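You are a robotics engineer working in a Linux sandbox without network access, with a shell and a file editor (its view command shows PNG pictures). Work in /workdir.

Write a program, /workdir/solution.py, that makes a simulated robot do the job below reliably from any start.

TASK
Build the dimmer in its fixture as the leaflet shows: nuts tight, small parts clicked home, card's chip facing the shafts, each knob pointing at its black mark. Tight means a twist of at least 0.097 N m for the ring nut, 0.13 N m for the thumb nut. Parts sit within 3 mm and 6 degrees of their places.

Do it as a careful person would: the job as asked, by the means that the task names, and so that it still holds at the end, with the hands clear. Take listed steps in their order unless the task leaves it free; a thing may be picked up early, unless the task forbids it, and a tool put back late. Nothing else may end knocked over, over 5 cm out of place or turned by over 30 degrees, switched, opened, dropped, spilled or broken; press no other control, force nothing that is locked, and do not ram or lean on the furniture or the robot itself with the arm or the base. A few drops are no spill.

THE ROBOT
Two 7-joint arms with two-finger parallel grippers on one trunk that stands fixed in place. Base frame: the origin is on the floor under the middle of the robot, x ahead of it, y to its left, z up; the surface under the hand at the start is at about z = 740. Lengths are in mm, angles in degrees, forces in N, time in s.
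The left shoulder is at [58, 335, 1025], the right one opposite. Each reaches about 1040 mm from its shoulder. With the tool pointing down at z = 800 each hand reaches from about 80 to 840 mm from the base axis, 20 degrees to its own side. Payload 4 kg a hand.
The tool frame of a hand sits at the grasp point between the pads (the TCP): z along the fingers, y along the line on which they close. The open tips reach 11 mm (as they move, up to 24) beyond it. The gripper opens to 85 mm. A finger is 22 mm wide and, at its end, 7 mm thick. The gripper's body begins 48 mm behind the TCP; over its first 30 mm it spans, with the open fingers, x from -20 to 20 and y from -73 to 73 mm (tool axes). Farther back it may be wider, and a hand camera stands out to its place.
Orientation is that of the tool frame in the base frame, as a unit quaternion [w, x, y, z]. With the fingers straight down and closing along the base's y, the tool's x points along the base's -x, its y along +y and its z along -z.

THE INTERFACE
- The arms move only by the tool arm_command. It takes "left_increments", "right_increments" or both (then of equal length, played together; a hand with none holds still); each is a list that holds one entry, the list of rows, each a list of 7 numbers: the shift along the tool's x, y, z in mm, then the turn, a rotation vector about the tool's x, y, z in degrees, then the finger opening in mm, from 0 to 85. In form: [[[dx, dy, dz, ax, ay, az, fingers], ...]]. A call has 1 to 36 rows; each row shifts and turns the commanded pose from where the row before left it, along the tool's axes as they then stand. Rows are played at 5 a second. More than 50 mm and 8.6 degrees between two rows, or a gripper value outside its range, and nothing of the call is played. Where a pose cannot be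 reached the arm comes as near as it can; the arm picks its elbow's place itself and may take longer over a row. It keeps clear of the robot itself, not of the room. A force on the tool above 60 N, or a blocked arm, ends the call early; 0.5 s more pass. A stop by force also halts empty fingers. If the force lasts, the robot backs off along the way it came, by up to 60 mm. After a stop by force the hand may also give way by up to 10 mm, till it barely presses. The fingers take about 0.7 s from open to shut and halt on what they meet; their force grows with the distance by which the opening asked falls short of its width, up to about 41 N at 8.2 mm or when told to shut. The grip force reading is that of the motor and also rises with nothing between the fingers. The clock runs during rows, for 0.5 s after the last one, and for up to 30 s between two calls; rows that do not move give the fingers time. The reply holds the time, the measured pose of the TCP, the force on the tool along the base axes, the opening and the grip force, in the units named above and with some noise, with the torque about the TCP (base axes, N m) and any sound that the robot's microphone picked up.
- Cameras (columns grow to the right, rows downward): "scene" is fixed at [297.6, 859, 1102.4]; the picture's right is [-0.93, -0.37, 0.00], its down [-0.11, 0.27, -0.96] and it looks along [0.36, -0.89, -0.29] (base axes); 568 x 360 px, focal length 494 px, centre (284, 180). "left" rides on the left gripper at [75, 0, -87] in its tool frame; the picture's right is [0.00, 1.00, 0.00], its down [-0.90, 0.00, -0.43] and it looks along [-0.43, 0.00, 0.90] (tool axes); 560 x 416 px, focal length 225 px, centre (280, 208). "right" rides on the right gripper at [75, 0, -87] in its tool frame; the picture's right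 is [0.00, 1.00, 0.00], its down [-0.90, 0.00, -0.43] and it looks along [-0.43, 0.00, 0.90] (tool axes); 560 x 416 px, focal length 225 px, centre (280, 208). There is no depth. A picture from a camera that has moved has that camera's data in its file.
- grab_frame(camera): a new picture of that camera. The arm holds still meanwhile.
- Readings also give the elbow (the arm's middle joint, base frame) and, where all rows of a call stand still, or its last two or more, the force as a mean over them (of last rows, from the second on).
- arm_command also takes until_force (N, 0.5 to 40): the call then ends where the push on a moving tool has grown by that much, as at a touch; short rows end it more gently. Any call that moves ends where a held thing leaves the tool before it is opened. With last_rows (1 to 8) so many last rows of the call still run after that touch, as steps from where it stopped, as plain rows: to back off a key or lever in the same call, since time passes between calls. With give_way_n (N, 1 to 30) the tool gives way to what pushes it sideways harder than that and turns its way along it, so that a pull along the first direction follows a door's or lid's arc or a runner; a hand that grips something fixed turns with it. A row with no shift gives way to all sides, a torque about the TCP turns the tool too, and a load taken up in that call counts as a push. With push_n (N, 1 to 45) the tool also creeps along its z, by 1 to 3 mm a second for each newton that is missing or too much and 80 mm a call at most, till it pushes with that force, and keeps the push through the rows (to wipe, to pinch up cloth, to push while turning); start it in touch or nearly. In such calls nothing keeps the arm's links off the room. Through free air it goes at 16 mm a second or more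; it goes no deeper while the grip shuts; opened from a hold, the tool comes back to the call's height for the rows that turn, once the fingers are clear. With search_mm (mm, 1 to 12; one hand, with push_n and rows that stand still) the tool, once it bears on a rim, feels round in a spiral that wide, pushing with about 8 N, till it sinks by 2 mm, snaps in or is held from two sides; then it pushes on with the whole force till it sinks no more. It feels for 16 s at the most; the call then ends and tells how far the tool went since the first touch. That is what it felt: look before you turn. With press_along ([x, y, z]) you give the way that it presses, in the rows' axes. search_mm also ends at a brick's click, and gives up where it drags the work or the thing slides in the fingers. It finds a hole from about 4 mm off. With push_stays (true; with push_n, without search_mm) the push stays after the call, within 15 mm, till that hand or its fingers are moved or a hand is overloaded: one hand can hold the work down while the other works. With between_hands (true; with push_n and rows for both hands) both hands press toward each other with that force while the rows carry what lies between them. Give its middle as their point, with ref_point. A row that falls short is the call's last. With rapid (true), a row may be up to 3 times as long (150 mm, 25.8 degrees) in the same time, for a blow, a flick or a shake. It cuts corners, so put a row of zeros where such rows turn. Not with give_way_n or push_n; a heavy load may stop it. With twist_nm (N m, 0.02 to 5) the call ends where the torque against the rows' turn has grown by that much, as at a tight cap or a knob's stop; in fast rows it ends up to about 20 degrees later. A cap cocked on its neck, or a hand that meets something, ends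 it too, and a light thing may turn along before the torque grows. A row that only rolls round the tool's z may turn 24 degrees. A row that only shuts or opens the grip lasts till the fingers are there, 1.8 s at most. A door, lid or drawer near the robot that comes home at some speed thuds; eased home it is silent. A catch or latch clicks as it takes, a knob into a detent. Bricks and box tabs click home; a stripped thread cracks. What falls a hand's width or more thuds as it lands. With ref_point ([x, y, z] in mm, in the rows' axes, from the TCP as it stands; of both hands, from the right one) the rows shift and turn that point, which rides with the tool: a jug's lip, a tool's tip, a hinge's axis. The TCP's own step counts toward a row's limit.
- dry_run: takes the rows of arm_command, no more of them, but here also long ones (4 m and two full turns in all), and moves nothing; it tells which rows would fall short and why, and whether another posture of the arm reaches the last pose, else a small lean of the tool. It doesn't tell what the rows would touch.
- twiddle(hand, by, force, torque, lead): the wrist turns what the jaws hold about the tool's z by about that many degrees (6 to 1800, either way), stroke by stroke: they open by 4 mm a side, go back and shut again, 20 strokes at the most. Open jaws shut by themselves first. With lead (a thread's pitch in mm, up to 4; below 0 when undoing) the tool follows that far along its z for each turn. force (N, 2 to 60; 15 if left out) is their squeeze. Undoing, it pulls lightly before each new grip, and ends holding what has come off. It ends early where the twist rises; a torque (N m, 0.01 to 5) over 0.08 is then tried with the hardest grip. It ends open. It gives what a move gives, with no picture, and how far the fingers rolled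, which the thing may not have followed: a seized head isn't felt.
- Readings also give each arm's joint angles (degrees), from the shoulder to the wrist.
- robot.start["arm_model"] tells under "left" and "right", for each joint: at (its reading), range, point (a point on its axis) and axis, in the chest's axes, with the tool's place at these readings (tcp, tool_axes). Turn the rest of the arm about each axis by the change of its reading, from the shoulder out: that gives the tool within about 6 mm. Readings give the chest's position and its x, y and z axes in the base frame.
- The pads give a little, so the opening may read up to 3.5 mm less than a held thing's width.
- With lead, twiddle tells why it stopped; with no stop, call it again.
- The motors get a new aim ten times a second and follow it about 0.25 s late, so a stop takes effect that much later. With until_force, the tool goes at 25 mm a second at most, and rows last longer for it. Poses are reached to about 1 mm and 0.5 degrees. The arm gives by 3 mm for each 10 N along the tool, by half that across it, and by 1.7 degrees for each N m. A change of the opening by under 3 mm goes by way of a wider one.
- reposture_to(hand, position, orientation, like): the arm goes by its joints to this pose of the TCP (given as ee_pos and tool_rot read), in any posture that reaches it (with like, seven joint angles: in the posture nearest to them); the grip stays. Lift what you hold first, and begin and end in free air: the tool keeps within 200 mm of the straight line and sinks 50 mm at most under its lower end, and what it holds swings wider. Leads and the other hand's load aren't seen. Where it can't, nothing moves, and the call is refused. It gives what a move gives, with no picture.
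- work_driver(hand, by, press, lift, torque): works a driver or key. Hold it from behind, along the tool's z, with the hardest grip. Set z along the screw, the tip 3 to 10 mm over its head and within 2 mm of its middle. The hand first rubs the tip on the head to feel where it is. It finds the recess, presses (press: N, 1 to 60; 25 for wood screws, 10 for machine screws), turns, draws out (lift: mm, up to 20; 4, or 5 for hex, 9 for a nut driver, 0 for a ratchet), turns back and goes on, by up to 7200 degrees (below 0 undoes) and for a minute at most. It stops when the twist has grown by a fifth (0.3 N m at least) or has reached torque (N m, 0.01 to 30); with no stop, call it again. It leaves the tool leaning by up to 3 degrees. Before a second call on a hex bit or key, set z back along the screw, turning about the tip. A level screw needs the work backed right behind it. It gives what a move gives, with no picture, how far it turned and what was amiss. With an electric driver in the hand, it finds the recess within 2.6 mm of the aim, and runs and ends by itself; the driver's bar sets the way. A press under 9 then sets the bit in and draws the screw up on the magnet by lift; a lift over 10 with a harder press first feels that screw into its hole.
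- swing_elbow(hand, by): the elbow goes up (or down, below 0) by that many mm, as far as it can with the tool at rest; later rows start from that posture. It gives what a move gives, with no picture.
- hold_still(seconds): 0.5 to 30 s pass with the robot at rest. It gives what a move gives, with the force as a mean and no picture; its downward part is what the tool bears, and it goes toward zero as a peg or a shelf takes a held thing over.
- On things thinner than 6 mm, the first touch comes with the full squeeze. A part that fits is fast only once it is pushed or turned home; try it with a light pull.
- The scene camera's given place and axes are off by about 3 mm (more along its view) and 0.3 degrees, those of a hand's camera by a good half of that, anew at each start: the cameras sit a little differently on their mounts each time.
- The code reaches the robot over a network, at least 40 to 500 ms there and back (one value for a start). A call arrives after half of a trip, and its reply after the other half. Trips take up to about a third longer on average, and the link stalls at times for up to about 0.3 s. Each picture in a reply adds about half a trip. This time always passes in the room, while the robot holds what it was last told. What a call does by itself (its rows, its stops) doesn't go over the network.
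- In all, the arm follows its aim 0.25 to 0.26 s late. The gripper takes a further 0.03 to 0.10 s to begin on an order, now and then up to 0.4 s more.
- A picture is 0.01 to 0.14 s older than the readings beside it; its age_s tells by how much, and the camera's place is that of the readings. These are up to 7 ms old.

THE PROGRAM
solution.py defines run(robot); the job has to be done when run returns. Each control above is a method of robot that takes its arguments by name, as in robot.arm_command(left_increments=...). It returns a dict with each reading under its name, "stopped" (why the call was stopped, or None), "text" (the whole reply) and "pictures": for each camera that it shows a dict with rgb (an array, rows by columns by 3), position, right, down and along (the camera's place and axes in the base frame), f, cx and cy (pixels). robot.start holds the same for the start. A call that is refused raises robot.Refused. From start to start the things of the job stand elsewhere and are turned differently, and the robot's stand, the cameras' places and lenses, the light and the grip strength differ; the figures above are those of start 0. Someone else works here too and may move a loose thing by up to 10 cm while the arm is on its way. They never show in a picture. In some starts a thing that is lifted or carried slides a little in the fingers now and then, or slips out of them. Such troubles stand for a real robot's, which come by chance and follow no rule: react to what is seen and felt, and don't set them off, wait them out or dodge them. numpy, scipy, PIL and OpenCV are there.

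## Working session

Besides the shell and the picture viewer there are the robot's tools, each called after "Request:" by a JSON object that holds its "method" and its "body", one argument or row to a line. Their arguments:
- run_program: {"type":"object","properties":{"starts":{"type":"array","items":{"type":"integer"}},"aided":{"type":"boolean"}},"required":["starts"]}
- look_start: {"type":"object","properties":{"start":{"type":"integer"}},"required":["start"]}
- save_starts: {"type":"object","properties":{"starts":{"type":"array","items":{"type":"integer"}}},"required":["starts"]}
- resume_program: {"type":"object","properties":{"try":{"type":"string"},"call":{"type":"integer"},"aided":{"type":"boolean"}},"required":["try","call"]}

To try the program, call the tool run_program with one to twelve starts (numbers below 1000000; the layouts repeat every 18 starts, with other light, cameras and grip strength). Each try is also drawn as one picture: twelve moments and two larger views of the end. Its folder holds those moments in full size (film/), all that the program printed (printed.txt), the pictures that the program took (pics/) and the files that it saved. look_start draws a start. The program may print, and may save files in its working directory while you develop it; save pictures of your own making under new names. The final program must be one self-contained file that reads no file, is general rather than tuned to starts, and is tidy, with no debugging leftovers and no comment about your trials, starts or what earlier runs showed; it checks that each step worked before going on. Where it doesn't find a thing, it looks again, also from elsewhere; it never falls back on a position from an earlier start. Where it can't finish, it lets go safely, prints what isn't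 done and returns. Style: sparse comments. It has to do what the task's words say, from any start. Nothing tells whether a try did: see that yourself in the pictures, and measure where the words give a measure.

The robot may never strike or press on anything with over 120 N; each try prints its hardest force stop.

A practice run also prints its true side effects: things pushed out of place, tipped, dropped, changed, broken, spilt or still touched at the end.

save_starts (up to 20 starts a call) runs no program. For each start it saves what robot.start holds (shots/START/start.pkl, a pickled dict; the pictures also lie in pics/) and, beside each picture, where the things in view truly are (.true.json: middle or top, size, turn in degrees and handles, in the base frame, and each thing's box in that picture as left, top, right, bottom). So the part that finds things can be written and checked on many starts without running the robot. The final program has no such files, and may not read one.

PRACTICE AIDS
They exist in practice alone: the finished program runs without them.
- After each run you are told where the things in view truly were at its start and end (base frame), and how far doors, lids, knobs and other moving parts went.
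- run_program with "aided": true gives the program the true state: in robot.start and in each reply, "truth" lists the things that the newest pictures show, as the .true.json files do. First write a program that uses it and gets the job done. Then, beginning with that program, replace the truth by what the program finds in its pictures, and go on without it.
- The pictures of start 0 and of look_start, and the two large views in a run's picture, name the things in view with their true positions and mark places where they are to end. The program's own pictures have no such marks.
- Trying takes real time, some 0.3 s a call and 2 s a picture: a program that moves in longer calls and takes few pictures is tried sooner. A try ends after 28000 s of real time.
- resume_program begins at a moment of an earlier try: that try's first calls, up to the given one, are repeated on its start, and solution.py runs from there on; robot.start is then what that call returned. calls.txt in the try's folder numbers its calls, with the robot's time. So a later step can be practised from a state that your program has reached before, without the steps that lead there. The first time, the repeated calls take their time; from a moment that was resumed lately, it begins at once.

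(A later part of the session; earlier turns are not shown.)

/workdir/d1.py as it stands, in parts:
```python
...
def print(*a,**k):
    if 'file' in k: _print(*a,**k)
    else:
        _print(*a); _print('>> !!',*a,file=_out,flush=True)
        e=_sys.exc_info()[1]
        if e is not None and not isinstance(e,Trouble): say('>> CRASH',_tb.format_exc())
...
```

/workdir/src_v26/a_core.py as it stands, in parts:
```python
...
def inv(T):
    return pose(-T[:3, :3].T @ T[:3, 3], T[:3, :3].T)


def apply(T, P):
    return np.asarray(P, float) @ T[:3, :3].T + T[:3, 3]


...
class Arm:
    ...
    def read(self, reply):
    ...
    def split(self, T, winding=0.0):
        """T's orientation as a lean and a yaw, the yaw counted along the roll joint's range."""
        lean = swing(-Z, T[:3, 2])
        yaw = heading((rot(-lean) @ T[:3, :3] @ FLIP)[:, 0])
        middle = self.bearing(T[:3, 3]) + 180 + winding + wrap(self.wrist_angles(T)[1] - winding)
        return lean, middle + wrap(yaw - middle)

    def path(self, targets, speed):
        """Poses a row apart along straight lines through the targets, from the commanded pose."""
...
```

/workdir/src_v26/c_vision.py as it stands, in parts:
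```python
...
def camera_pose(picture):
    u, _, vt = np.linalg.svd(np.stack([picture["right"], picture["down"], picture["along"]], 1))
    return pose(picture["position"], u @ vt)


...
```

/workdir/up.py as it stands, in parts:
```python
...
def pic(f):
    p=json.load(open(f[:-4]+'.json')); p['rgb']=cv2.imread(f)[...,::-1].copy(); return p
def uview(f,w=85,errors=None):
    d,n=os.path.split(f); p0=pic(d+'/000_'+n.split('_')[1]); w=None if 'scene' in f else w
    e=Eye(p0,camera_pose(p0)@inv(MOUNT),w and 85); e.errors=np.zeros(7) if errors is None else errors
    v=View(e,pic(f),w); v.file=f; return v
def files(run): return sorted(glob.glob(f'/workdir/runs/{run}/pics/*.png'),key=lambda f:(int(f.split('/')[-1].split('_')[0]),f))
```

```bash
cd /workdir && cat lg.sh; for d in runs/041_*; do echo "== $d"; ./lg.sh $(basename $d) '!!|CRASH|NUDGE|shows' 170; done
```

```text
#!/bin/bash
# lg.sh RUN [pattern]
grep -h -E "^>>|^Trace|^  File|Error" /workdir/runs/$1/out.txt | grep -E "${2:-.}" | sed -e 's/^>> //' -e 's/  */ /g' -e 's/\[ /[/g' -e 's/ \]/]/g' | cut -c1-${3:-220}
== runs/041_start1002
!! card the card slipped in the fingers or out of them
!! card the card slipped in the fingers or out of them
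NUDGE ('card', 479, 100, 76) cost=0.0 left w=0.0 lean=0 MAKESHIFT [-18.12 -17.22 0.]
!! card the card slipped in the fingers or out of them
shows True TRUE d=[-1.4 0.2 -0.8] yaw=0 tilt=0
== runs/041_start1003
!! card the card slipped in the fingers or out of them
!! card the fingers closed to 0.0 mm on the card
!! card the fingers closed to 0.0 mm on the card
!! card the card slipped in the fingers or out of them
!! card the card slipped in the fingers or out of them
shows True TRUE d=[-0.1 0.3 -0.5] yaw=-0 tilt=0
== runs/041_start1004
!! card the card slipped in the fingers or out of them
!! card the fingers closed to 0.0 mm on the card
!! card the fingers closed to 0.0 mm on the card
!! card the fingers closed to 0.2 mm on the card
!! card the fingers closed to 0.0 mm on the card
!! card the fingers closed to 0.4 mm on the card
!! SKIPPED card [([652.0, -124.0, 742.0], 90)]
== runs/041_start1005
!! board the board slipped in the fingers or out of them
!! card the card slipped in the fingers or out of them
!! card the card slipped in the fingers or out of them
!! card the card slipped in the fingers or out of them
!! card the card slipped in the fingers or out of them
shows True TRUE d=[-0.8 -0.4 -0.6] yaw=0 tilt=0
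== runs/041_start1006
!! card the card slipped in the fingers or out of them
!! card the card slipped in the fingers or out of them
!! card the card slipped in the fingers or out of them
shows True TRUE d=[-0.7 0.2 -0.4] yaw=0 tilt=0
== runs/041_start1007
!! card the card slipped in the fingers or out of them
!! card the card slipped in the fingers or out of them
!! card the card slipped in the fingers or out of them
!! card the card slipped in the fingers or out of them
shows True TRUE d=[0.3 -1.6 -0.9] yaw=-0 tilt=0
== runs/041_start1008
!! card the card slipped in the fingers or out of them
!! card the card slipped in the fingers or out of them
!! card the card slipped in the fingers or out of them
shows True TRUE d=[0.2 0.8 -0.8] yaw=0 tilt=0
== runs/041_start1009
!! card the card slipped in the fingers or out of them
!! card the card slipped in the fingers or out of them
!! card the card slipped in the fingers or out of them
shows True TRUE d=[0. -0.7 -0.7] yaw=-0 tilt=0
== runs/041_start1010
!! card the card slipped in the fingers or out of them
!! card the card slipped in the fingers or out of them
!! card the fingers closed to 0.2 mm on the card
!! card the card slipped in the fingers or out of them
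shows True TRUE d=[-0.2 -0.4 -0.9] yaw=0 tilt=0
== runs/041_start1011
!! card the card slipped in the fingers or out of them
!! card the card slipped in the fingers or out of them
NUDGE ('card', 678, -15, 98, 'fall1', 'askew') cost=19.7 right w=0.0 lean=73 MAKESHIFT [-14.35 -20.47 0.]
NUDGE ('card', 673, -17, 96, 'fall1', 'askew') cost=17.8 right w=0.0 lean=76 MAKESHIFT [-13.46 -21.07 0.]
NUDGE ('card', 673, -17, 97, 'fall1', 'askew') cost=18.1 right w=0.0 lean=75 MAKESHIFT [-13.54 -21.02 0.]
NUDGE ('card', 672, -18, 96, 'fall1', 'askew') cost=18.2 right w=0.0 lean=76 MAKESHIFT [-19.57 -15.56 0.]
NUDGE ('card', 673, -18, 95, 'fall1', 'askew') cost=18.3 right w=0.0 lean=76 MAKESHIFT [-13.22 -21.22 0.]
NUDGE ('card', 672, -18, 96, 'fall1', 'askew') cost=17.6 right w=0.0 lean=77 MAKESHIFT [-14.47 -20.38 0.]
!! card the card could not be picked up
NUDGE ('card', 672, -18, 96, 'fall1', 'askew') cost=17.4 right w=0.0 lean=76 MAKESHIFT [-14.05 -20.68 0.]
NUDGE ('card', 672, -18, 96, 'fall1', 'askew') cost=17.5 right w=0.0 lean=76 MAKESHIFT [-14.43 -20.42 0.]
NUDGE ('card', 672, -18, 97, 'fall1', 'askew') cost=17.4 right w=0.0 lean=75 MAKESHIFT [-19.49 -15.66 0.]
NUDGE ('card', 673, -18, 95, 'fall1', 'askew') cost=17.5 right w=0.0 lean=75 MAKESHIFT [-13.73 -20.89 0.]
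NUDGE ('card', 672, -18, 97, 'fall1', 'askew') cost=17.6 right w=0.0 lean=75 MAKESHIFT [-19.46 -15.69 0.]
NUDGE ('card', 672, -18, 96, 'fall1', 'askew') cost=17.5 right w=0.0 lean=75 MAKESHIFT [-19.37 -15.8 0.]
!! card the card could not be picked up
NUDGE ('card', 672, -18, 96, 'fall1', 'askew') cost=18.3 right w=0.0 lean=76 MAKESHIFT [-13.13 -21.28 0.]
NUDGE ('card', 672, -18, 95, 'fall1', 'askew') cost=17.2 right w=0.0 lean=75 MAKESHIFT [-18.97 -16.28 0.]
NUDGE ('card', 671, -18, 95, 'fall1', 'askew') cost=17.6 right w=0.0 lean=76 MAKESHIFT [-13.37 -21.12 0.]
NUDGE ('card', 672, -18, 96, 'fall1', 'askew') cost=17.2 right w=0.0 lean=74 MAKESHIFT [-19.42 -15.75 0.]
NUDGE ('card', 671, -18, 94, 'fall1', 'askew') cost=16.9 right w=0.0 lean=75 MAKESHIFT [-14.56 -20.32 0.]
NUDGE ('card', 672, -18, 97, 'fall1', 'askew') cost=17.1 right w=0.0 lean=74 MAKESHIFT [-19.2 -16.02 0.]
!! card the card could not be picked up
NUDGE ('card', 671, -18, 95, 'fall1', 'askew') cost=17.2 right w=0.0 lean=77 MAKESHIFT [-14.38 -20.45 0.]
NUDGE ('card', 671, -18, 96, 'fall1', 'askew') cost=16.8 right w=0.0 lean=75 MAKESHIFT [-19.01 -16.24 0.]
NUDGE ('card', 671, -18, 95, 'fall1', 'askew') cost=17.3 right w=0.0 lean=75 MAKESHIFT [-19.71 -15.38 0.]
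NUDGE ('card', 671, -18, 94, 'fall1', 'askew') cost=17.3 right w=0.0 lean=75 MAKESHIFT [-14.36 -20.46 0.]
NUDGE ('card', 671, -18, 96, 'fall1', 'askew') cost=17.5 right w=0.0 lean=76 MAKESHIFT [-19.73 -15.35 0.]
NUDGE ('card', 670, -18, 92, 'fall1', 'askew') cost=16.5 right w=0.0 lean=76 MAKESHIFT [-20.17 -14.77 0.]
!! card the card could not be picked up
!! SKIPPED card [([679.0, -13.0, 745.0], 77)]
== runs/041_start1012
!! card the card slipped in the fingers or out of them
!! card the card slipped in the fingers or out of them
!! card the card slipped in the fingers or out of them
!! card the fingers closed to 0.0 mm on the card
shows True TRUE d=[0. -0.1 -0.9] yaw=0 tilt=0
== runs/041_start1013
!! card the card slipped in the fingers or out of them
!! card the fingers closed to 0.2 mm on the card
!! card the card slipped in the fingers or out of them
!! card the card slipped in the fingers or out of them
shows True TRUE d=[0.5 0.8 -0.4] yaw=0 tilt=0
```

```bash
cd /workdir && ./lg.sh 041_start1004 . 200 | sed -n '/SLIP/,$p' | head -50; echo; ./lg.sh 041_start1011 . 200 | awk '/SLIP/{n++} n>=2' | head -24; ls runs/041_start1011/pics | wc -l; cat up.py; sed -n 175,286p src/d_plan.py
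```

```text
SLIP card ramp [18. -96. 117.] 0.3
!! card the card slipped in the fingers or out of them
==== card t= 164.1 call 54 17:06:49 cpu=19
AT SEAT card False TRUE d=[12.1 -226.3 -18.8] yaw=0 tilt=0
fallen card 26s ["('card', 658, -127, 95, 'fall1') TRUE d=[-0.4 -0.3 0.2] yaw=152 tilt=90", "('card', 886, 114, 42, 'fall3') TRUE d=[-246.6 -236.2 -10.] yaw=88 tilt=90", "('card', 495, -1, 35, 'fall3'
survey card 29s [('tray', 640, -229, 85), ('cover', 744, 88, 78), ('ring nut', 608, 228, 100), ('ring nut', 575, 305, 100), ('thumb nut', 538, 272, 95), ('ring nut', 538, 334, 95), ('ring nut', 542, 1
STOP plan 1s cost=8.4 right w=24.6 lean=89 MAKESHIFT [530.75 40.55 743.83 -0. 90. -0.]
plan ('card', 658, -127, 95, 'fall1') cost=8.4 right w=24.6 lean=89 MAKESHIFT
fallen card 18s ["('card', 658, -127, 93, 'fall1') TRUE d=[-0.4 -0.4 0.2] yaw=131 tilt=90"]
hover right card 18.3s [-0. -0.14 0.02 -0.] s=0.93 fall=1 TRUE d=[-0.4 -0.4 0.2] yaw=131 tilt=90
STOP plan 0s cost=8.1 right w=24.6 lean=90 MAKESHIFT [530.75 40.55 743.83 -0. 90. -0.]
plan ('card', 658, -127, 93, 'fall1') cost=8.1 right w=24.6 lean=90 MAKESHIFT
!! card the fingers closed to 0.0 mm on the card
==== card t= 285.9 call 82 17:11:01 cpu=67
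fallen card 24s ["('card', 658, -127, 95, 'fall1') TRUE d=[-0.7 -0.3 0.2] yaw=142 tilt=90"]
survey card 27s [('tray', 640, -229, 82), ('cover', 744, 88, 77), ('ring nut', 608, 228, 100), ('thumb nut', 538, 272, 95), ('ring nut', 538, 334, 95), ('ring nut', 542, 187, 95), ('ring nut', 576, 30
STOP plan 0s cost=8.7 right w=24.6 lean=89 MAKESHIFT [510.75 60.55 743.83 -0. 90. -0.]
plan ('card', 658, -127, 95, 'fall1') cost=8.7 right w=24.6 lean=89 MAKESHIFT
fallen card 18s ["('card', 658, -127, 93, 'fall1') TRUE d=[-0.7 -0.3 0.2] yaw=141 tilt=90"]
hover right card 18.7s [0. -0.13 0.04 0.] s=0.94 fall=1 TRUE d=[-0.7 -0.3 0.2] yaw=141 tilt=90
STOP plan 1s cost=8.4 right w=24.6 lean=90 MAKESHIFT [510.75 60.55 743.83 -0. 90. -0.]
plan ('card', 658, -127, 93, 'fall1') cost=8.4 right w=24.6 lean=90 MAKESHIFT
!! card the fingers closed to 0.0 mm on the card
==== card t= 409.5 call 110 17:15:40 cpu=115
fallen card 28s ["('card', 659, -127, 97, 'fall1') TRUE d=[-0.5 -0.5 0.2] yaw=128 tilt=90", "('card', 484, 13, 40, 'fall3') TRUE d=[160.7 -129.8 -10.] yaw=128 tilt=90", "('card', 836, -71, 34, 'fall3'
survey card 32s [('tray', 640, -229, 84), ('cover', 744, 88, 78), ('ring nut', 608, 228, 100), ('red knob', 772, 259, 95), ('thumb nut', 539, 272, 95), ('ring nut', 576, 305, 95), ('ring nut', 543, 18
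STOP plan 0s cost=7.8 right w=24.6 lean=90 MAKESHIFT [530.75 40.55 743.83 -0. 90. -0.]
plan ('card', 659, -127, 97, 'fall1') cost=7.8 right w=24.6 lean=90 MAKESHIFT
fallen card 19s ["('card', 659, -126, 94, 'fall1') TRUE d=[-0.5 -0.6 0.2] yaw=-179 tilt=90"]
hover right card 19.3s [-0. -0.2 -0.05 0.] s=0.95 fall=1 TRUE d=[-0.5 -0.6 0.2] yaw=-179 tilt=90
STOP plan 0s cost=7.6 right w=24.6 lean=90 MAKESHIFT [530.75 40.55 743.83 0. 90. 0.]
plan ('card', 659, -126, 94, 'fall1') cost=7.6 right w=24.6 lean=90 MAKESHIFT
!! card the fingers closed to 0.2 mm on the card
==== card t= 538.5 call 138 17:20:57 cpu=167
fallen card 26s ["('card', 661, -126, 94, 'fall1') TRUE d=[-0.1 -0.7 0.2] yaw=143 tilt=90", "('card', 897, 109, 37, 'fall3') TRUE d=[-239.8 -242.3 -10.] yaw=-56 tilt=90", "('card', 836, -71, 33, 'fall
survey card 29s [('tray', 640, -229, 78), ('cover', 743, 88, 78), ('ring nut', 608, 228, 100), ('thumb nut', 538, 272, 95), ('ring nut', 542, 187, 95), ('ring nut', 576, 305, 95), ('ring nut', 537, 33
STOP plan 0s cost=7.7 right w=24.6 lean=90 MAKESHIFT [530.75 40.55 743.83 -0. 90. -0.]
plan ('card', 661, -126, 94, 'fall1') cost=7.7 right w=24.6 lean=90 MAKESHIFT
fallen card 16s ["('card', 661, -126, 94, 'fall1') TRUE d=[-0.1 -0.7 0.2] yaw=-155 tilt=90"]
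hover right card 16.3s [-0. -0.14 0. 0.] s=0.94 fall=1 TRUE d=[-0.1 -0.7 0.2] yaw=-155 tilt=90
STOP plan 0s cost=7.8 right w=24.6 lean=90 MAKESHIFT [530.75 40.55 743.83 0. 90. 0.]
plan ('card', 661, -126, 94, 'fall1') cost=7.8 right w=24.6 lean=90 MAKESHIFT
!! card the fingers closed to 0.0 mm on the card
==== card t= 663.8 call 166 17:25:32 cpu=213
fallen card 22s ["('card', 661, -126, 95, 'fall1') TRUE d=[-0.7 0. 0.2] yaw=159 tilt=90", "('card', 903, 104, 46, 'fall3') TRUE d=[-245.4 -236.3 -10.] yaw=-56 tilt=90", "('card', 484, 13, 38, 'fall3')
survey card 24s [('tray', 640, -229, 83), ('cover', 743, 88, 75), ('ring nut', 608, 228, 100), ('thumb nut', 538, 272, 95), ('ring nut', 542, 187, 95), ('ring nut', 576, 305, 95), ('ring nut', 537, 33
STOP plan 0s cost=7.7 right w=24.6 lean=90 MAKESHIFT [530.75 40.55 743.83 -0. 90. -0.]
plan ('card', 661, -126, 95, 'fall1') cost=7.7 right w=24.6 lean=90 MAKESHIFT
fallen card 15s ["('card', 661, -126, 95, 'fall1') TRUE d=[-0.6 0.1 0.2] yaw=-178 tilt=90"]
hover right card 15.5s [0. -0.05 0.14 0.] s=0.95 fall=1 TRUE d=[-0.6 0.1 0.2] yaw=-178 tilt=90

SLIP card ramp [-28. -9. 121.] 0.0
!! card the card slipped in the fingers or out of them
==== card t= 387.4 call 112 17:14:58 cpu=89
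AT SEAT card False TRUE d=[-134. 38.6 -29.5] yaw=166 tilt=90
fallen card 23s ["('card', 677, -15, 93, 'fall1', 'askew') TRUE d=[0.6 0.6 -0.1] yaw=22 tilt=72"]
survey card 26s [('tray', 739, -280, 78), ('cover', 897, -93, 75), ('ring nut', 682, 230, 100), ('ring nut', 726, 281, 100), ('thumb nut', 628, 227, 95), ('thumb nut', 606, 163, 95), ('ring nut', 584,
STOP plan 6s cost=60.0 NONE None
plan ('card', 677, -15, 93, 'fall1', 'askew') cost=20.5 right w=0.0 lean=73 MAKESHIFT
fallen card 16s ["('card', 678, -15, 98, 'fall1', 'askew') TRUE d=[0.3 0.6 -1.] yaw=31 tilt=72"]
hover right card 16.2s [-0.76 -0.53 0.54 -3.21] s=0.99 fall=1 TRUE d=[0.3 0.6 -1.] yaw=31 tilt=72
STOP plan 5s cost=60.0 NONE None
plan ('card', 678, -15, 98, 'fall1', 'askew') cost=19.7 right w=0.0 lean=73 MAKESHIFT
NUDGE ('card', 678, -15, 98, 'fall1', 'askew') cost=19.7 right w=0.0 lean=73 MAKESHIFT [-14.35 -20.47 0.]
STOP plan 5s cost=60.0 NONE None
plan ('card', 678, -15, 98, 'fall1', 'askew') cost=19.7 right w=0.0 lean=73 MAKESHIFT
fallen card 15s ["('card', 673, -17, 96, 'fall1', 'askew') TRUE d=[0.7 0.1 -0.1] yaw=30 tilt=76"]
hover right card 15.7s [-1.1 0.23 -4.71 2.49] s=0.97 fall=1 TRUE d=[0.7 0.1 -0.1] yaw=30 tilt=76
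STOP plan 5s cost=60.0 NONE None
plan ('card', 673, -17, 96, 'fall1', 'askew') cost=17.8 right w=0.0 lean=76 MAKESHIFT
NUDGE ('card', 673, -17, 96, 'fall1', 'askew') cost=17.8 right w=0.0 lean=76 MAKESHIFT [-13.46 -21.07 0.]
STOP plan 5s cost=60.0 NONE None
plan ('card', 673, -17, 96, 'fall1', 'askew') cost=17.8 right w=0.0 lean=76 MAKESHIFT
fallen card 14s ["('card', 673, -17, 97, 'fall1', 'askew') TRUE d=[0.1 0.3 -0.9] yaw=30 tilt=76"]
hover right card 14.2s [0.17 0.1 -0.48 -0.49] s=0.97 fall=1 TRUE d=[0.1 0.3 -0.9] yaw=30 tilt=76
316
"""views from an unaided run's pics folder"""
from rp import *
import json
def pic(f):
    p=json.load(open(f[:-4]+'.json')); p['rgb']=cv2.imread(f)[...,::-1].copy(); return p
def uview(f,w=85,errors=None):
    d,n=os.path.split(f); p0=pic(d+'/000_'+n.split('_')[1]); w=None if 'scene' in f else w
    e=Eye(p0,camera_pose(p0)@inv(MOUNT),w and 85); e.errors=np.zeros(7) if errors is None else errors
    v=View(e,pic(f),w); v.file=f; return v
def files(run): return sorted(glob.glob(f'/workdir/runs/{run}/pics/*.png'),key=lambda f:(int(f.split('/')[-1].split('_')[0]),f))


def makeshift_grips(thing, table, others):
    """Grips from any side on a fallen part, with the finger tips or their corners as low as the things around allow."""
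    found, least = [], {card_kind: -1.5, relay_kind: 0}.get(thing.kind, 1.5)
    for yaw, x, corner in lattice(range(0, 180, 15), range(-12, 13, 3), (0, 1)):
        frame = flat(*thing.centre[:2], table, heading(thing.ground[:3, 0]) + yaw)
        P = apply(inv(frame), thing.skin)
        covered = min(P[:, 0].max(), x + 11) - max(P[:, 0].min(), x - 11)
        if covered < 4:
            continue
        P = P[abs(P[:, 0] - x) < 12]
        y, width = (P[:, 1].min() + P[:, 1].max()) / 2, np.ptp(P[:, 1])
        soles = lattice(np.arange(-12.5, 13, 2.5), np.outer((-1, 1), width / 2 + np.arange(1, 14, 3)).ravel(), [0])
        soles[:, 2] = 0.85 * corner * abs(soles[:, 0])
        low, lowest = np.ceil(P[:, 2].max()), max(P[:, 2].min() - 1, 1)
        while low > lowest and clearance(apply(frame, soles + (x, y, low - 1)), others) >= 0.5:
            low -= 1
        depths = P[:, 2] - low - 0.85 * corner * abs(P[:, 0] - x)
        bite = min(depths[side * (P[:, 1] - y) > width / 2 - 1].max() for side in (-1, 1)) - least
        skew = abs(wrap(4 * yaw)) / (20 if thing.kind is fuse_kind else 40)
        if bite > 0:
            found.append((10 / (0.5 + bite) + skew + abs(x) / 3 + 20 / covered, corner, frame, (x, y), width, low))
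    return [Grip(inv(thing.pose) @ frame @ grip.tool, width, grip.cost, True)
            for cost, corner, frame, place, width, low in sorted(found, key=lambda way: way[0] + 8 * way[1])[:30]
            for grip in grips([place], width, low - corner, low, (0, 180), 40, cost, 0 if corner else 5)
            if not corner or between(grip.tool[:3, 2], -Z) > 32]


def rough_grips(thing, table, others):
    """For moving a part to a better place."""
    kind = thing.kind
    if thing.lies or thing.askew or kind is fuse_kind:
        return makeshift_grips(thing, table, others)
    if kind.shape is LENS:
        return grips(AXIS, 12, 4, 1, ROUND, 45)
    if kind is relay_kind:
        return grips(AXIS, 19, 6, 2, (0, 180), 45) + grips(AXIS, 15, 6, 2, (90, 270), 45)
    if kind is not cover_kind:
        return kind.grips
    found = []
    for y, roll in itertools.product(range(-100, 101, 25), (0, -3, 3, -6, 6, -10, 10, -15, 15)):
        for grip in grips([(0, y)], 58, 3, 2, (90, 270), 65, abs(y) / 10 + abs(roll) * 1.3):
            tip = apply(grip.tool, Z * tip_depth(58))
            rolled = pose(tip + Z * abs(roll) * 0.68, rot(Y * roll)) @ pose(-tip) @ grip.tool
            found.append(Grip(rolled, grip.width, grip.cost))
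    return found


def stub_grips(thing):
    """Grips on the lower end of a part on its side, which leave its top free for the other hand."""
    kind, rest = thing.kind, thing.rest
    width = np.ptp(apply(rest, kind.shape.skin[kind.shape.skin[:, 2] <= kind.stub])[:, 1])
    return on_floor(thing, grips([apply(rest, Z * (kind.stub - 11))[:2]], width, 1, 1, (0, 180), 0))


def corner_grips(thing):
    """Leaning grips with a corner of the finger tips, from which the hand can swing over to the other side."""
    width = np.ptp(apply(thing.rest, thing.kind.shape.skin)[:, 1])
    leaning = [grip for grip in grips(AXIS, width, 3, 1, (0, 180), 35) if between(grip.tool[:3, 2], -Z) > 22]
    return on_floor(thing, leaning)


def high_grips(kind, hold):
    """Grips that stay above the stub in the other hand; those that shut the same way as that hand come first."""
    found = []
    for grip in kind.grips:
        if kind is card_kind or grip.cost == 0:
            low = apply(grip.tool, gripper(round(grip.width)).boxes[0, :3] + CORNERS * (11, 0, 19))[:, 2].min()
            across = 1 - abs(grip.tool[:3, 1] @ hold.tool[:3, 1])
            tool = shifted(grip.tool, Z * max(kind.stub + 2.4 - low, 0))
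            found.append(Grip(tool, grip.width, grip.cost + 3 * across))
    return found


def posture_cost(arm, tool, opening, others):
    """How awkward it is to work at this pose, and to come down to it."""
    inward, hand = -arm.side * (tool[1, 3] - arm.fixture[1, 3]), gripper(round(opening))
    if inward > 220 or not arm.reaches(tool) or apply(tool, hand.skin)[:, 2].min() < arm.fixture[2, 3] - 1.5:
        return np.inf
    gap = room(hand, tool, others, 5.0)
    return ((5 - gap) ** 2 / 2 + 30 * (gap < 0.3) + max(inward, 0) / 100 + max(arm.stretch(tool) - 715, 0) / 10
            + (max(abs(arm.wrist_angles(tool)[1]) - 100, 0) / 30) ** 2)


@dataclasses.dataclass
class Plan:
    """Who grips a part how, and where it goes; then is the other hand's share."""
    cost: float = 60.0
    arm: Arm = None
    grip: Grip = None
    goal: np.ndarray = None
    then: "Plan" = None


def choose(arms, choices, T, goals, here, there):
    """The cheapest plan for taking a part from T to one of the goals."""
    best, known = Plan(), {}
    for grip, arm in itertools.product(sorted(choices, key=lambda grip: grip.cost), arms):
        if grip.cost >= best.cost:
            break
        cost = grip.cost + posture_cost(arm, shifted(T @ grip.tool, Z * 4 * grip.makeshift), grip.width + SPARE, here)
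        if cost < best.cost:
            yaw = arm.split(T @ grip.tool)[1]
            for goal, tool in zip(goals, np.array(goals) @ grip.tool):
                key = arm, (tool.round(1) + 0).tobytes()
                if key not in known:
                    known[key] = posture_cost(arm, tool, grip.width + RELEASE, there), arm.split(tool)[1]
                total = cost + known[key][0] + abs(known[key][1] - yaw) / 200
                if total < best.cost:
                    best = Plan(total, arm, grip, goal)
    return best
```

```bash
cd /workdir && cat raw.sh; ./raw.sh 041_start1004 74 82 | cut -c1-260; ls runs/041_start1004/pics | grep png | sed -n '38,52p'; ls runs/041_start1011/pics | grep png | sed -n '80,86p'
```

```text
#!/bin/bash
# raw.sh RUN FROM TO [width]
sed -n "/$2/,/$3/p" /workdir/runs/$1/out.txt | sed -e 's/press_along=\[[^]]*\]//' -e 's/  */ /g' -e 's/, / /g' -e 's/\[ /[/g' -e 's/it sank and bears again or is held from two sides/sank/' -e 's/tool went since the first touch://' -e 's/until_force/uf/' -e 's/ gra camera=[a-z]*//' | grep -v "^>> survey" | cut -c1-${4:-170}
>> cal left True [639.82 40.95 740.25 0.07 0.01 -0.07] [-1.67 -1.37 0.53 -0.18 -0.03 0.01 0.27]
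 #11 arm l21 t=46.1 [519.5 443.0 900.4] F[-0.1 0.2 -0.1] w85.2 g0.0
 #12 arm r31 t=53.2 [670.4 -6.0 835.0] F[-0.6 1.0 0.2] w85.3 g0.2
 #13 pic4
 #14 arm r9 t=56.6 [660.6 -5.5 849.9] F[0.6 0.6 0.4] w85.3 g0.1
 #15 pic5
 #16 arm r17 t=61.6 [629.6 3.4 849.7] F[0.2 -0.6 -0.1] w85.3 g0.1
 #17 pic6
 #18 arm r17 t=66.4 [610.5 -6.1 850.1] F[0.1 0.4 -0.5] w85.3 g0.1
 #19 pic7
>> cal right True [640.68 40.16 739.8 0.04 0.03 0.11] [0.71 -0.5 -1.91 -0.23 0.13 -0.04 0.48]
>> ==== board t= 66.4 call 19 17:05:55 cpu=14
 #20 arm l30 r30 t=80.6
 #21 pic8
 #22 pic9
 #23 arm l30 r30 t=88.7
 #24 pic10
 #25 pic11
>> grasp left board [823.85 349.13 740.03] w=16.7 g=27.7 yaw=155 stretch=724
 #32 arm l3 t=110.7 [804.0 362.8 791.7] F[0.0 0.0 -0.7] w16.7 g28.0
 #33 arm l35 t=118.6 [629.7 17.8 849.3] F[-0.1 0.5 -0.5] w16.7 g27.6
 #34 arm l10 uf=5 t=121.6 [629.2 18.6 815.7] F[0.0 0.1 -1.3] w16.7 g27.6
 #35 pic13
>> inhand [-0.09 0.06 0.21] [-0.01 -0.1 0.16] sup 0.72 202 TRUE d=[0.4 -0.8 0.1] yaw=0 tilt=0
 #36 arm l5 t=124.3 [629.6 18.1 809.9] F[-0.1 -0.7 -0.5] w16.7 g27.8
 #37 arm l4 t=126.0 [629.6 18.0 810.1] F[-0.5 -0.1 0.0] w16.7 g27.5
 #38 arm l4 t=127.7 [628.9 18.5 809.6] F[0.1 -0.2 -0.9] w16.7 g27.3
 #39 arm l9 uf=4 t=130.6 [629.4 18.1 799.0] F[-0.1 -1.1 0.3] w16.7 g27.9 STOP row 9: force [line]
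>> insert board False [0.49 -0.26 -0.41] 20s
 #40 arm l2 t=132.2 [629.5 19.0 799.1] F[0.9 0.7 0.5] w20.8 g0.1
 #41 arm l8 t=134.8 [628.8 19.2 844.1] F[0.2 0.4 0.5] w20.8 g0.0
 #42 pic14
>> ==== card t= 134.8 call 42 17:06:39 cpu=19
>> plan ('card' 665 -184 100) cost=2.7 right w=3.6 lean=0
 #43 arm l23 t=140.9 [520.0 440.2 899.8] F[0.2 -0.5 0.6] w20.8 g0.1
 #44 arm r18 t=145.9 [663.9 -184.4 821.0] F[0.3 0.2 -0.5] w27.5 g0.1
>> grasp right card [665.89 -184.4 744.03] w=3.5 g=23.5 yaw=270 stretch=625
 #49 arm r3 t=154.5 [664.9 -183.5 792.1] F[0.8 0.9 -0.4] w3.5 g23.3
 #50 arm r10 t=157.4 [658.6 -56.1 857.4] F[0.3 -0.6 -1.2] w12.0 g0.1
 #51 arm r2 t=158.9 [657.9 -55.5 856.9] F[-0.2 0.4 0.6] w0.3 g22.8
>> SLIP card ramp [18. -96. 117.] 0.3
>> !! card the card slipped in the fingers or out of them
 #52 arm r2 t=160.2 [657.9 -55.4 856.9] F[0.2 -0.5 -1.4] w0.3 g22.8
 #53 arm r2 t=161.8 [657.9 -55.5 856.9] F[-1.2 -0.3 -0.3] w3.9 g0.0
 #54 arm r7 t=164.1 [657.8 -55.4 891.9] F[0.4 -0.5 -0.6] w3.9 g0.1
>> ==== card t= 164.1 call 54 17:06:49 cpu=19
>> AT SEAT card False TRUE d=[12.1 -226.3 -18.8] yaw=0 tilt=0
 #55 arm r14 t=168.4 [636.6 -66.3 849.1] F[-0.5 -0.1 -0.5] w85.1 g0.2
 #56 pic16
 #57 arm r15 t=172.9 [641.3 -37.9 849.6] F[0.6 -0.2 0.1] w85.1 g0.1
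 #58 pic17
 #59 arm r24 t=179.3 [660.9 -80.6 850.0] F[-0.1 -0.2 -0.3] w85.1 g0.0
 #60 pic18
 #61 arm l29 r29 t=187.2
 #62 pic19
 #63 pic20
 #64 arm l30 r30 t=195.4
 #65 pic21
 #66 pic22
>> fallen card 26s ["('card' 658 -127 95 'fall1') TRUE d=[-0.4 -0.3 0.2] yaw=152 tilt=90" "('card' 886 114 42 'fall3') TRUE d=[-246.6 -236.2 -10. ] yaw=88 tilt=90" "('car
>> STOP plan 1s cost=8.4 right w=24.6 lean=89 MAKESHIFT [530.75 40.55 743.83 -0. 90. -0. ]
>> plan ('card' 658 -127 95 'fall1') cost=8.4 right w=24.6 lean=89 MAKESHIFT
 #67 arm l16 t=230.3 [520.8 440.4 899.9] F[0.6 -0.1 1.0] w85.1 g0.0
 #68 arm r20 t=235.7 [649.0 -122.4 820.4] F[0.4 1.3 -0.7] w48.2 g0.1
 #74 arm r24 t=251.4 [657.7 -151.8 830.5] F[0.2 0.8 0.4] w85.2 g0.0
 #75 pic26
>> fallen card 18s ["('card' 658 -127 93 'fall1') TRUE d=[-0.4 -0.4 0.2] yaw=131 tilt=90"]
>> hover right card 18.3s [-0. -0.14 0.02 -0. ] s=0.93 fall=1 TRUE d=[-0.4 -0.4 0.2] yaw=131 tilt=90
>> STOP plan 0s cost=8.1 right w=24.6 lean=90 MAKESHIFT [530.75 40.55 743.83 -0. 90. -0. ]
>> plan ('card' 658 -127 93 'fall1') cost=8.1 right w=24.6 lean=90 MAKESHIFT
 #76 arm r7 t=272.7 [649.4 -124.8 819.7] F[-0.3 0.7 0.2] w49.1 g0.1
 #77 arm r13 uf=6 t=276.2 [649.9 -124.6 772.8] F[-0.6 0.7 0.0] w33.1 g0.1
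 #78 arm r5 uf=5 t=278.2 [649.7 -125.1 763.1] F[0.7 -0.8 -0.5] w33.1 g0.1
 #79 arm r2 t=279.9 [649.3 -123.9 766.9] F[-2.6 0.3 5.3] w0.0 g18.2
 #80 arm r2 t=282.1 [649.3 -124.1 767.0] F[-0.3 -1.2 0.3] w34.0 g0.1
>> STOP plan 0s cost=8.7 right w=24.6 lean=89 MAKESHIFT [510.75 60.55 743.83 -0. 90. -0. ]
>> plan ('card' 658 -127 95 'fall1') cost=8.7 right w=24.6 lean=89 MAKESHIFT
 #95 arm l16 t=349.2 [521.3 440.9 900.3] F[0.1 -0.4 -0.4] w85.1 g0.1
 #96 arm r20 t=354.6 [649.2 -122.5 820.3] F[0.7 0.4 0.2] w49.1 g0.1
>> STOP plan 1s cost=8.4 right w=24.6 lean=90 MAKESHIFT [510.75 60.55 743.83 -0. 90. -0. ]
>> plan ('card' 658 -127 93 'fall1') cost=8.4 right w=24.6 lean=90 MAKESHIFT
 #104 arm r29 t=396.6 [648.9 -125.0 820.4] F[0.2 -0.3 0.9] w49.4 g0.0
>> STOP plan 0s cost=7.8 right w=24.6 lean=90 MAKESHIFT [530.75 40.55 743.83 -0. 90. -0. ]
>> plan ('card' 659 -127 97 'fall1') cost=7.8 right w=24.6 lean=90 MAKESHIFT
 #123 arm l16 t=476.4 [520.5 441.8 900.6] F[-0.1 0.0 0.2] w85.1 g0.1
 #124 arm r20 t=481.8 [650.6 -125.1 820.3] F[0.8 0.6 -0.6] w48.9 g0.1
>> STOP plan 0s cost=7.6 right w=24.6 lean=90 MAKESHIFT [530.75 40.55 743.83 0. 90. 0. ]
>> plan ('card' 659 -126 94 'fall1') cost=7.6 right w=24.6 lean=90 MAKESHIFT
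 #132 arm r29 t=525.1 [650.5 -124.5 820.8] F[0.1 0.1 0.1] w48.8 g0.2
>> STOP plan 0s cost=7.7 right w=24.6 lean=90 MAKESHIFT [530.75 40.55 743.83 -0. 90. -0. ]
>> plan ('card' 661 -126 94 'fall1') cost=7.7 right w=24.6 lean=90 MAKESHIFT
 #151 arm l16 t=605.0 [520.3 440.5 899.8] F[0.5 0.1 0.3] w85.1 g0.1
 #152 arm r20 t=610.3 [652.0 -124.4 820.2] F[1.0 0.2 -0.1] w48.5 g0.0
>> STOP plan 0s cost=7.8 right w=24.6 lean=90 MAKESHIFT [530.75 40.55 743.83 0. 90. 0. ]
>> plan ('card' 661 -126 94 'fall1') cost=7.8 right w=24.6 lean=90 MAKESHIFT
 #160 arm r29 t=650.7 [651.8 -124.3 820.1] F[-0.1 0.4 -0.1] w48.2 g0.1
 #174 pic63
 #175 pic64
 #176 arm l30 r30 t=695.5
 #177 pic65
 #178 pic66
>> fallen card 22s ["('card' 661 -126 95 'fall1') TRUE d=[-0.7 0. 0.2] yaw=159 tilt=90" "('card' 903 104 46 'fall3') TRUE d=[-245.4 -236.3 -10. ] yaw=-56 tilt=90" "('card
>> STOP plan 0s cost=7.7 right w=24.6 lean=90 MAKESHIFT [530.75 40.55 743.83 -0. 90. -0. ]
>> plan ('card' 661 -126 95 'fall1') cost=7.7 right w=24.6 lean=90 MAKESHIFT
 #179 arm l16 t=725.5 [521.4 440.8 899.5] F[-0.1 0.3 0.0] w85.1 g0.0
 #180 arm r20 t=730.7 [653.1 -125.1 820.4] F[0.4 0.1 0.6] w48.3 g0.1
 #184 arm r15 t=741.0 [646.2 -106.4 830.7] F[0.0 0.0 -0.2] w85.0 g0.1
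 #185 pic69
 #186 arm r24 t=747.5 [661.2 -150.8 830.4] F[-0.4 -0.7 0.5] w85.0 g0.1
 #187 pic70
>> fallen card 15s ["('card' 661 -126 95 'fall1') TRUE d=[-0.6 0.1 0.2] yaw=-178 tilt=90"]
>> hover right card 15.5s [0. -0.05 0.14 0. ] s=0.95 fall=1 TRUE d=[-0.6 0.1 0.2] yaw=-178 tilt=90
>> STOP plan 0s cost=7.9 right w=24.6 lean=90 MAKESHIFT [530.75 40.55 743.83 0. 90. 0. ]
>> plan ('card' 661 -126 95 'fall1') cost=7.9 right w=24.6 lean=90 MAKESHIFT
 #188 arm r29 t=770.6 [651.9 -123.4 819.7] F[-0.8 -0.5 0.1] w48.2 g0.1
 #189 arm r13 uf=6 t=774.2 [652.1 -124.2 772.1] F[0.4 -0.4 0.1] w33.2 g0.2
 #190 arm r5 uf=5 t=776.1 [653.1 -124.2 763.8] F[-0.2 0.1 0.7] w33.2 g0.0
 #191 arm r2 t=777.8 [652.7 -123.5 767.2] F[-1.6 0.1 6.1] w0.4 g18.1
 #192 arm r2 t=779.9 [652.7 -123.5 767.3] F[0.3 -1.2 0.7] w34.0 g0.1
>> !! card the fingers closed to 0.4 mm on the card
>> !! SKIPPED card [([652.0 -124.0 742.0] 90)]
 #193 arm r2 t=781.4 [652.8 -123.5 767.4] F[2.0 -0.1 0.4] w39.0 g0.1
 #194 arm r7 t=783.7 [652.4 -123.7 799.2] F[-0.3 -0.3 -0.2] w39.0 g0.1
 #195 arm r2 t=785.3 [652.3 -123.8 798.9] F[-0.6 -0.2 0.1] w44.0 g0.0
 #196 arm r7 t=787.6 [653.1 -123.0 833.9] F[0.3 0.5 -0.2] w44.0 g0.1
 #197 arm l21 r21 t=792.8
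>> END 17:28:26 cpu=254
125_right.png
127_right.png
129_right.png
132_right.png
142_right.png
145_right.png
147_right.png
149_left.png
150_right.png
152_left.png
154_right.png
158_right.png
160_right.png
162_right.png
164_right.png
296_right.png
305_right.png
307_right.png
309_right.png
311_right.png
320_right.png
322_right.png
```

```bash
cd /workdir && python - <<'EOF'
import glob,re
for d in sorted(glob.glob('runs/04[01]_*')):
    L=open(d+'/out.txt').read().split('\n')
    plan=None
    for i,l in enumerate(L):
        if l.startswith('>> plan'): plan=l
        if (l.startswith('>> grasp') and 'card' in l or 'fingers closed' in l and 'card' in l) and 'fall' in plan:
            bad='closed' in l
            ls=[re.sub(r'\s+',' ',x) for x in L[i-4:i] if x.startswith(' #')]
            ls=ls[-3:-1] if bad else ls[-2:]
            s=[re.sub(r'.*t=\S+ \[\S+ \S+ ','',x)[:48] for x in ls]
            if 'w3.' in s[-1] or not s[0].startswith('7'): continue
            print(d[5:],'BAD' if bad else 'ok ',re.sub(r".*(fall\d.*?)\) cost=\S+ (\w)\w+ (w=\S+) lean=(\d+)( MAKE)?.*",r'\1 \2 \3 \4\5',plan).ljust(32),' | '.join(s))
EOF
grep -n "def tip_depth" -A4 src/*.py; grep -n "def settle" -A22 src/a_core.py; sed -n 1,30p src/d_plan.py
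```

```text
src/a_core.py:93:def tip_depth(opening):
src/a_core.py-94-    """How far the finger tips reach beyond the TCP."""
src/a_core.py-95-    return np.sqrt(57.1 ** 2 - (opening / 2 - 4.9) ** 2) - 32.4
src/a_core.py-96-
src/a_core.py-97-
237:    def settle(self, T, within=0.8, tries=3, **options):
238-        """Goes to T and corrects what the tool misses it by."""
239-        for _ in range(tries):
240-            self.go(T, rest=3, **options)
241-            far, turn = self.error(T)
242-            if self.reply["stopped"] or (far < within and turn < 0.8):
243-                break
244-
245-    def go_home(self):
246-        """Rises, and takes the posture that the arm had at the start."""
247-        position, orientation, like = (self.robot.start[f"{self.name}_{key}"]
248-                                       for key in ("ee_pos", "tool_rot", "joint angles"))
249-        self.go(self.eased(shifted(self.aim, Z * (position[2] - self.at[2]))), speed=20, rest=2)
250-        self.cramped = False
251-        self.read(self.robot.reposture_to(hand=self.name, position=position, orientation=orientation, like=like))
252-        self.aim = self.now
253-
254-    def grip(self, fingers):
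255-        self.fingers = float(fingers)
256-        return self.play([self.still()] * 2)
257-
258-    def look(self):
259-        picture = self.robot.grab_frame(camera=self.name)["pictures"][self.name]


# ---------------------------------------------------------------- parts and grips

@dataclasses.dataclass(eq=False)
class Grip:
    """The tool's pose in a part's frame, and the part's width there; in a makeshift grip the part may turn."""
    tool: np.ndarray
    width: float
    cost: float
    makeshift: bool = False


def grips(places, width, bite, floor, yaws, lean=40, cost=0.0, inset=5):
    """Grips whose finger tips reach down to bite at the part's axis, and nowhere under floor."""
    found = []
    for (x, y), yaw, pitch in itertools.product(places, yaws, range(-lean, lean + 1, 5)):
        R = rot(Z * yaw) @ FLIP @ rot(Y * pitch)
        along = np.clip((bite + 1 - floor) / (abs(R[2, 0]) + 1e-6), inset, 11)
        tip = np.array([x, y, max(bite, floor + along * abs(R[2, 0]))]) + (11 - along) * np.sign(R[2, 0]) * R[:, 0]
        found.append(Grip(pose(tip - tip_depth(width) * R[:, 2], R), width, cost + abs(pitch) / 5))
    return found


def clearance(P, others, enough=8.0):
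    """The least distance from the points to these things, up to enough."""
    least = enough
    for shape, T in others:
        Q = apply(inv(T), P)
        Q = Q[((Q > shape.bounds[0] - enough) & (Q < shape.bounds[1] + enough)).all(1)]Traceback (most recent call last):
  File "<stdin>", line 12, in <module>
IndexError: list index out of range
```

```bash
cd /workdir && python - <<'EOF'
from up import *
fs=files('041_start1011')
fs=[f for f in fs if int(os.path.basename(f).split('_')[0]) in (305,307,309,311)]
out=[]
for f in fs:
    v=uview(f); p=pic(f)
    C=camera_pose(p); q=apply(inv(C),np.array([679,-13,745.])); u=int(p['cx']+p['f']*q[0]/q[2]); w=int(p['cy']+p['f']*q[1]/q[2])
    im=cv2.copyMakeBorder(p['rgb'],80,80,80,80,0)[w:w+160,u:u+160]
    out.append(cv2.resize(im,None,fx=2.4,fy=2.4,interpolation=cv2.INTER_CUBIC))
cv2.imwrite('v/a.png',np.hstack(out)[...,::-1])
EOF
./raw.sh 041_start1011 '#311 ' '#320 ' 200 | head -20
```

```text
 #311 arm r4 uf=5 t=1247.2 [680.1 -13.7 785.0] F[0.6 0.1 -0.2] w0.0 g32.7
 #312 arm r11 uf=3 t=1250.4 [680.1 -14.0 772.4] F[0.3 0.5 0.4] w0.0 g33.5 STOP row 11: force [line]
 #313 arm r9 uf=10 t=1253.1 [661.0 -29.5 772.5] F[-0.5 -0.1 0.6] w0.0 g33.3
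 #314 arm r2 t=1254.7 [661.0 -29.6 772.3] F[0.0 -0.1 -0.2] w4.0 g0.1
 #315 arm r8 t=1257.2 [660.7 -29.5 816.3] F[0.2 -0.2 0.2] w4.0 g0.0
>> !! card the card could not be picked up
 #316 arm r2 t=1258.7 [660.6 -29.4 817.4] F[0.0 -0.3 1.2] w7.9 g0.0
 #317 arm r7 t=1261.0 [660.2 -29.1 851.3] F[-0.1 0.3 1.2] w7.9 g0.0
>> ==== card t= 1261.0 call 317 17:34:09 cpu=422
 #318 arm r16 t=1265.8 [691.5 -23.2 850.5] F[1.1 -0.1 0.5] w85.1 g0.1
 #319 pic93
 #320 arm r15 t=1270.3 [695.3 5.3 850.8] F[0.8 0.7 -0.3] w85.1 g0.0
```

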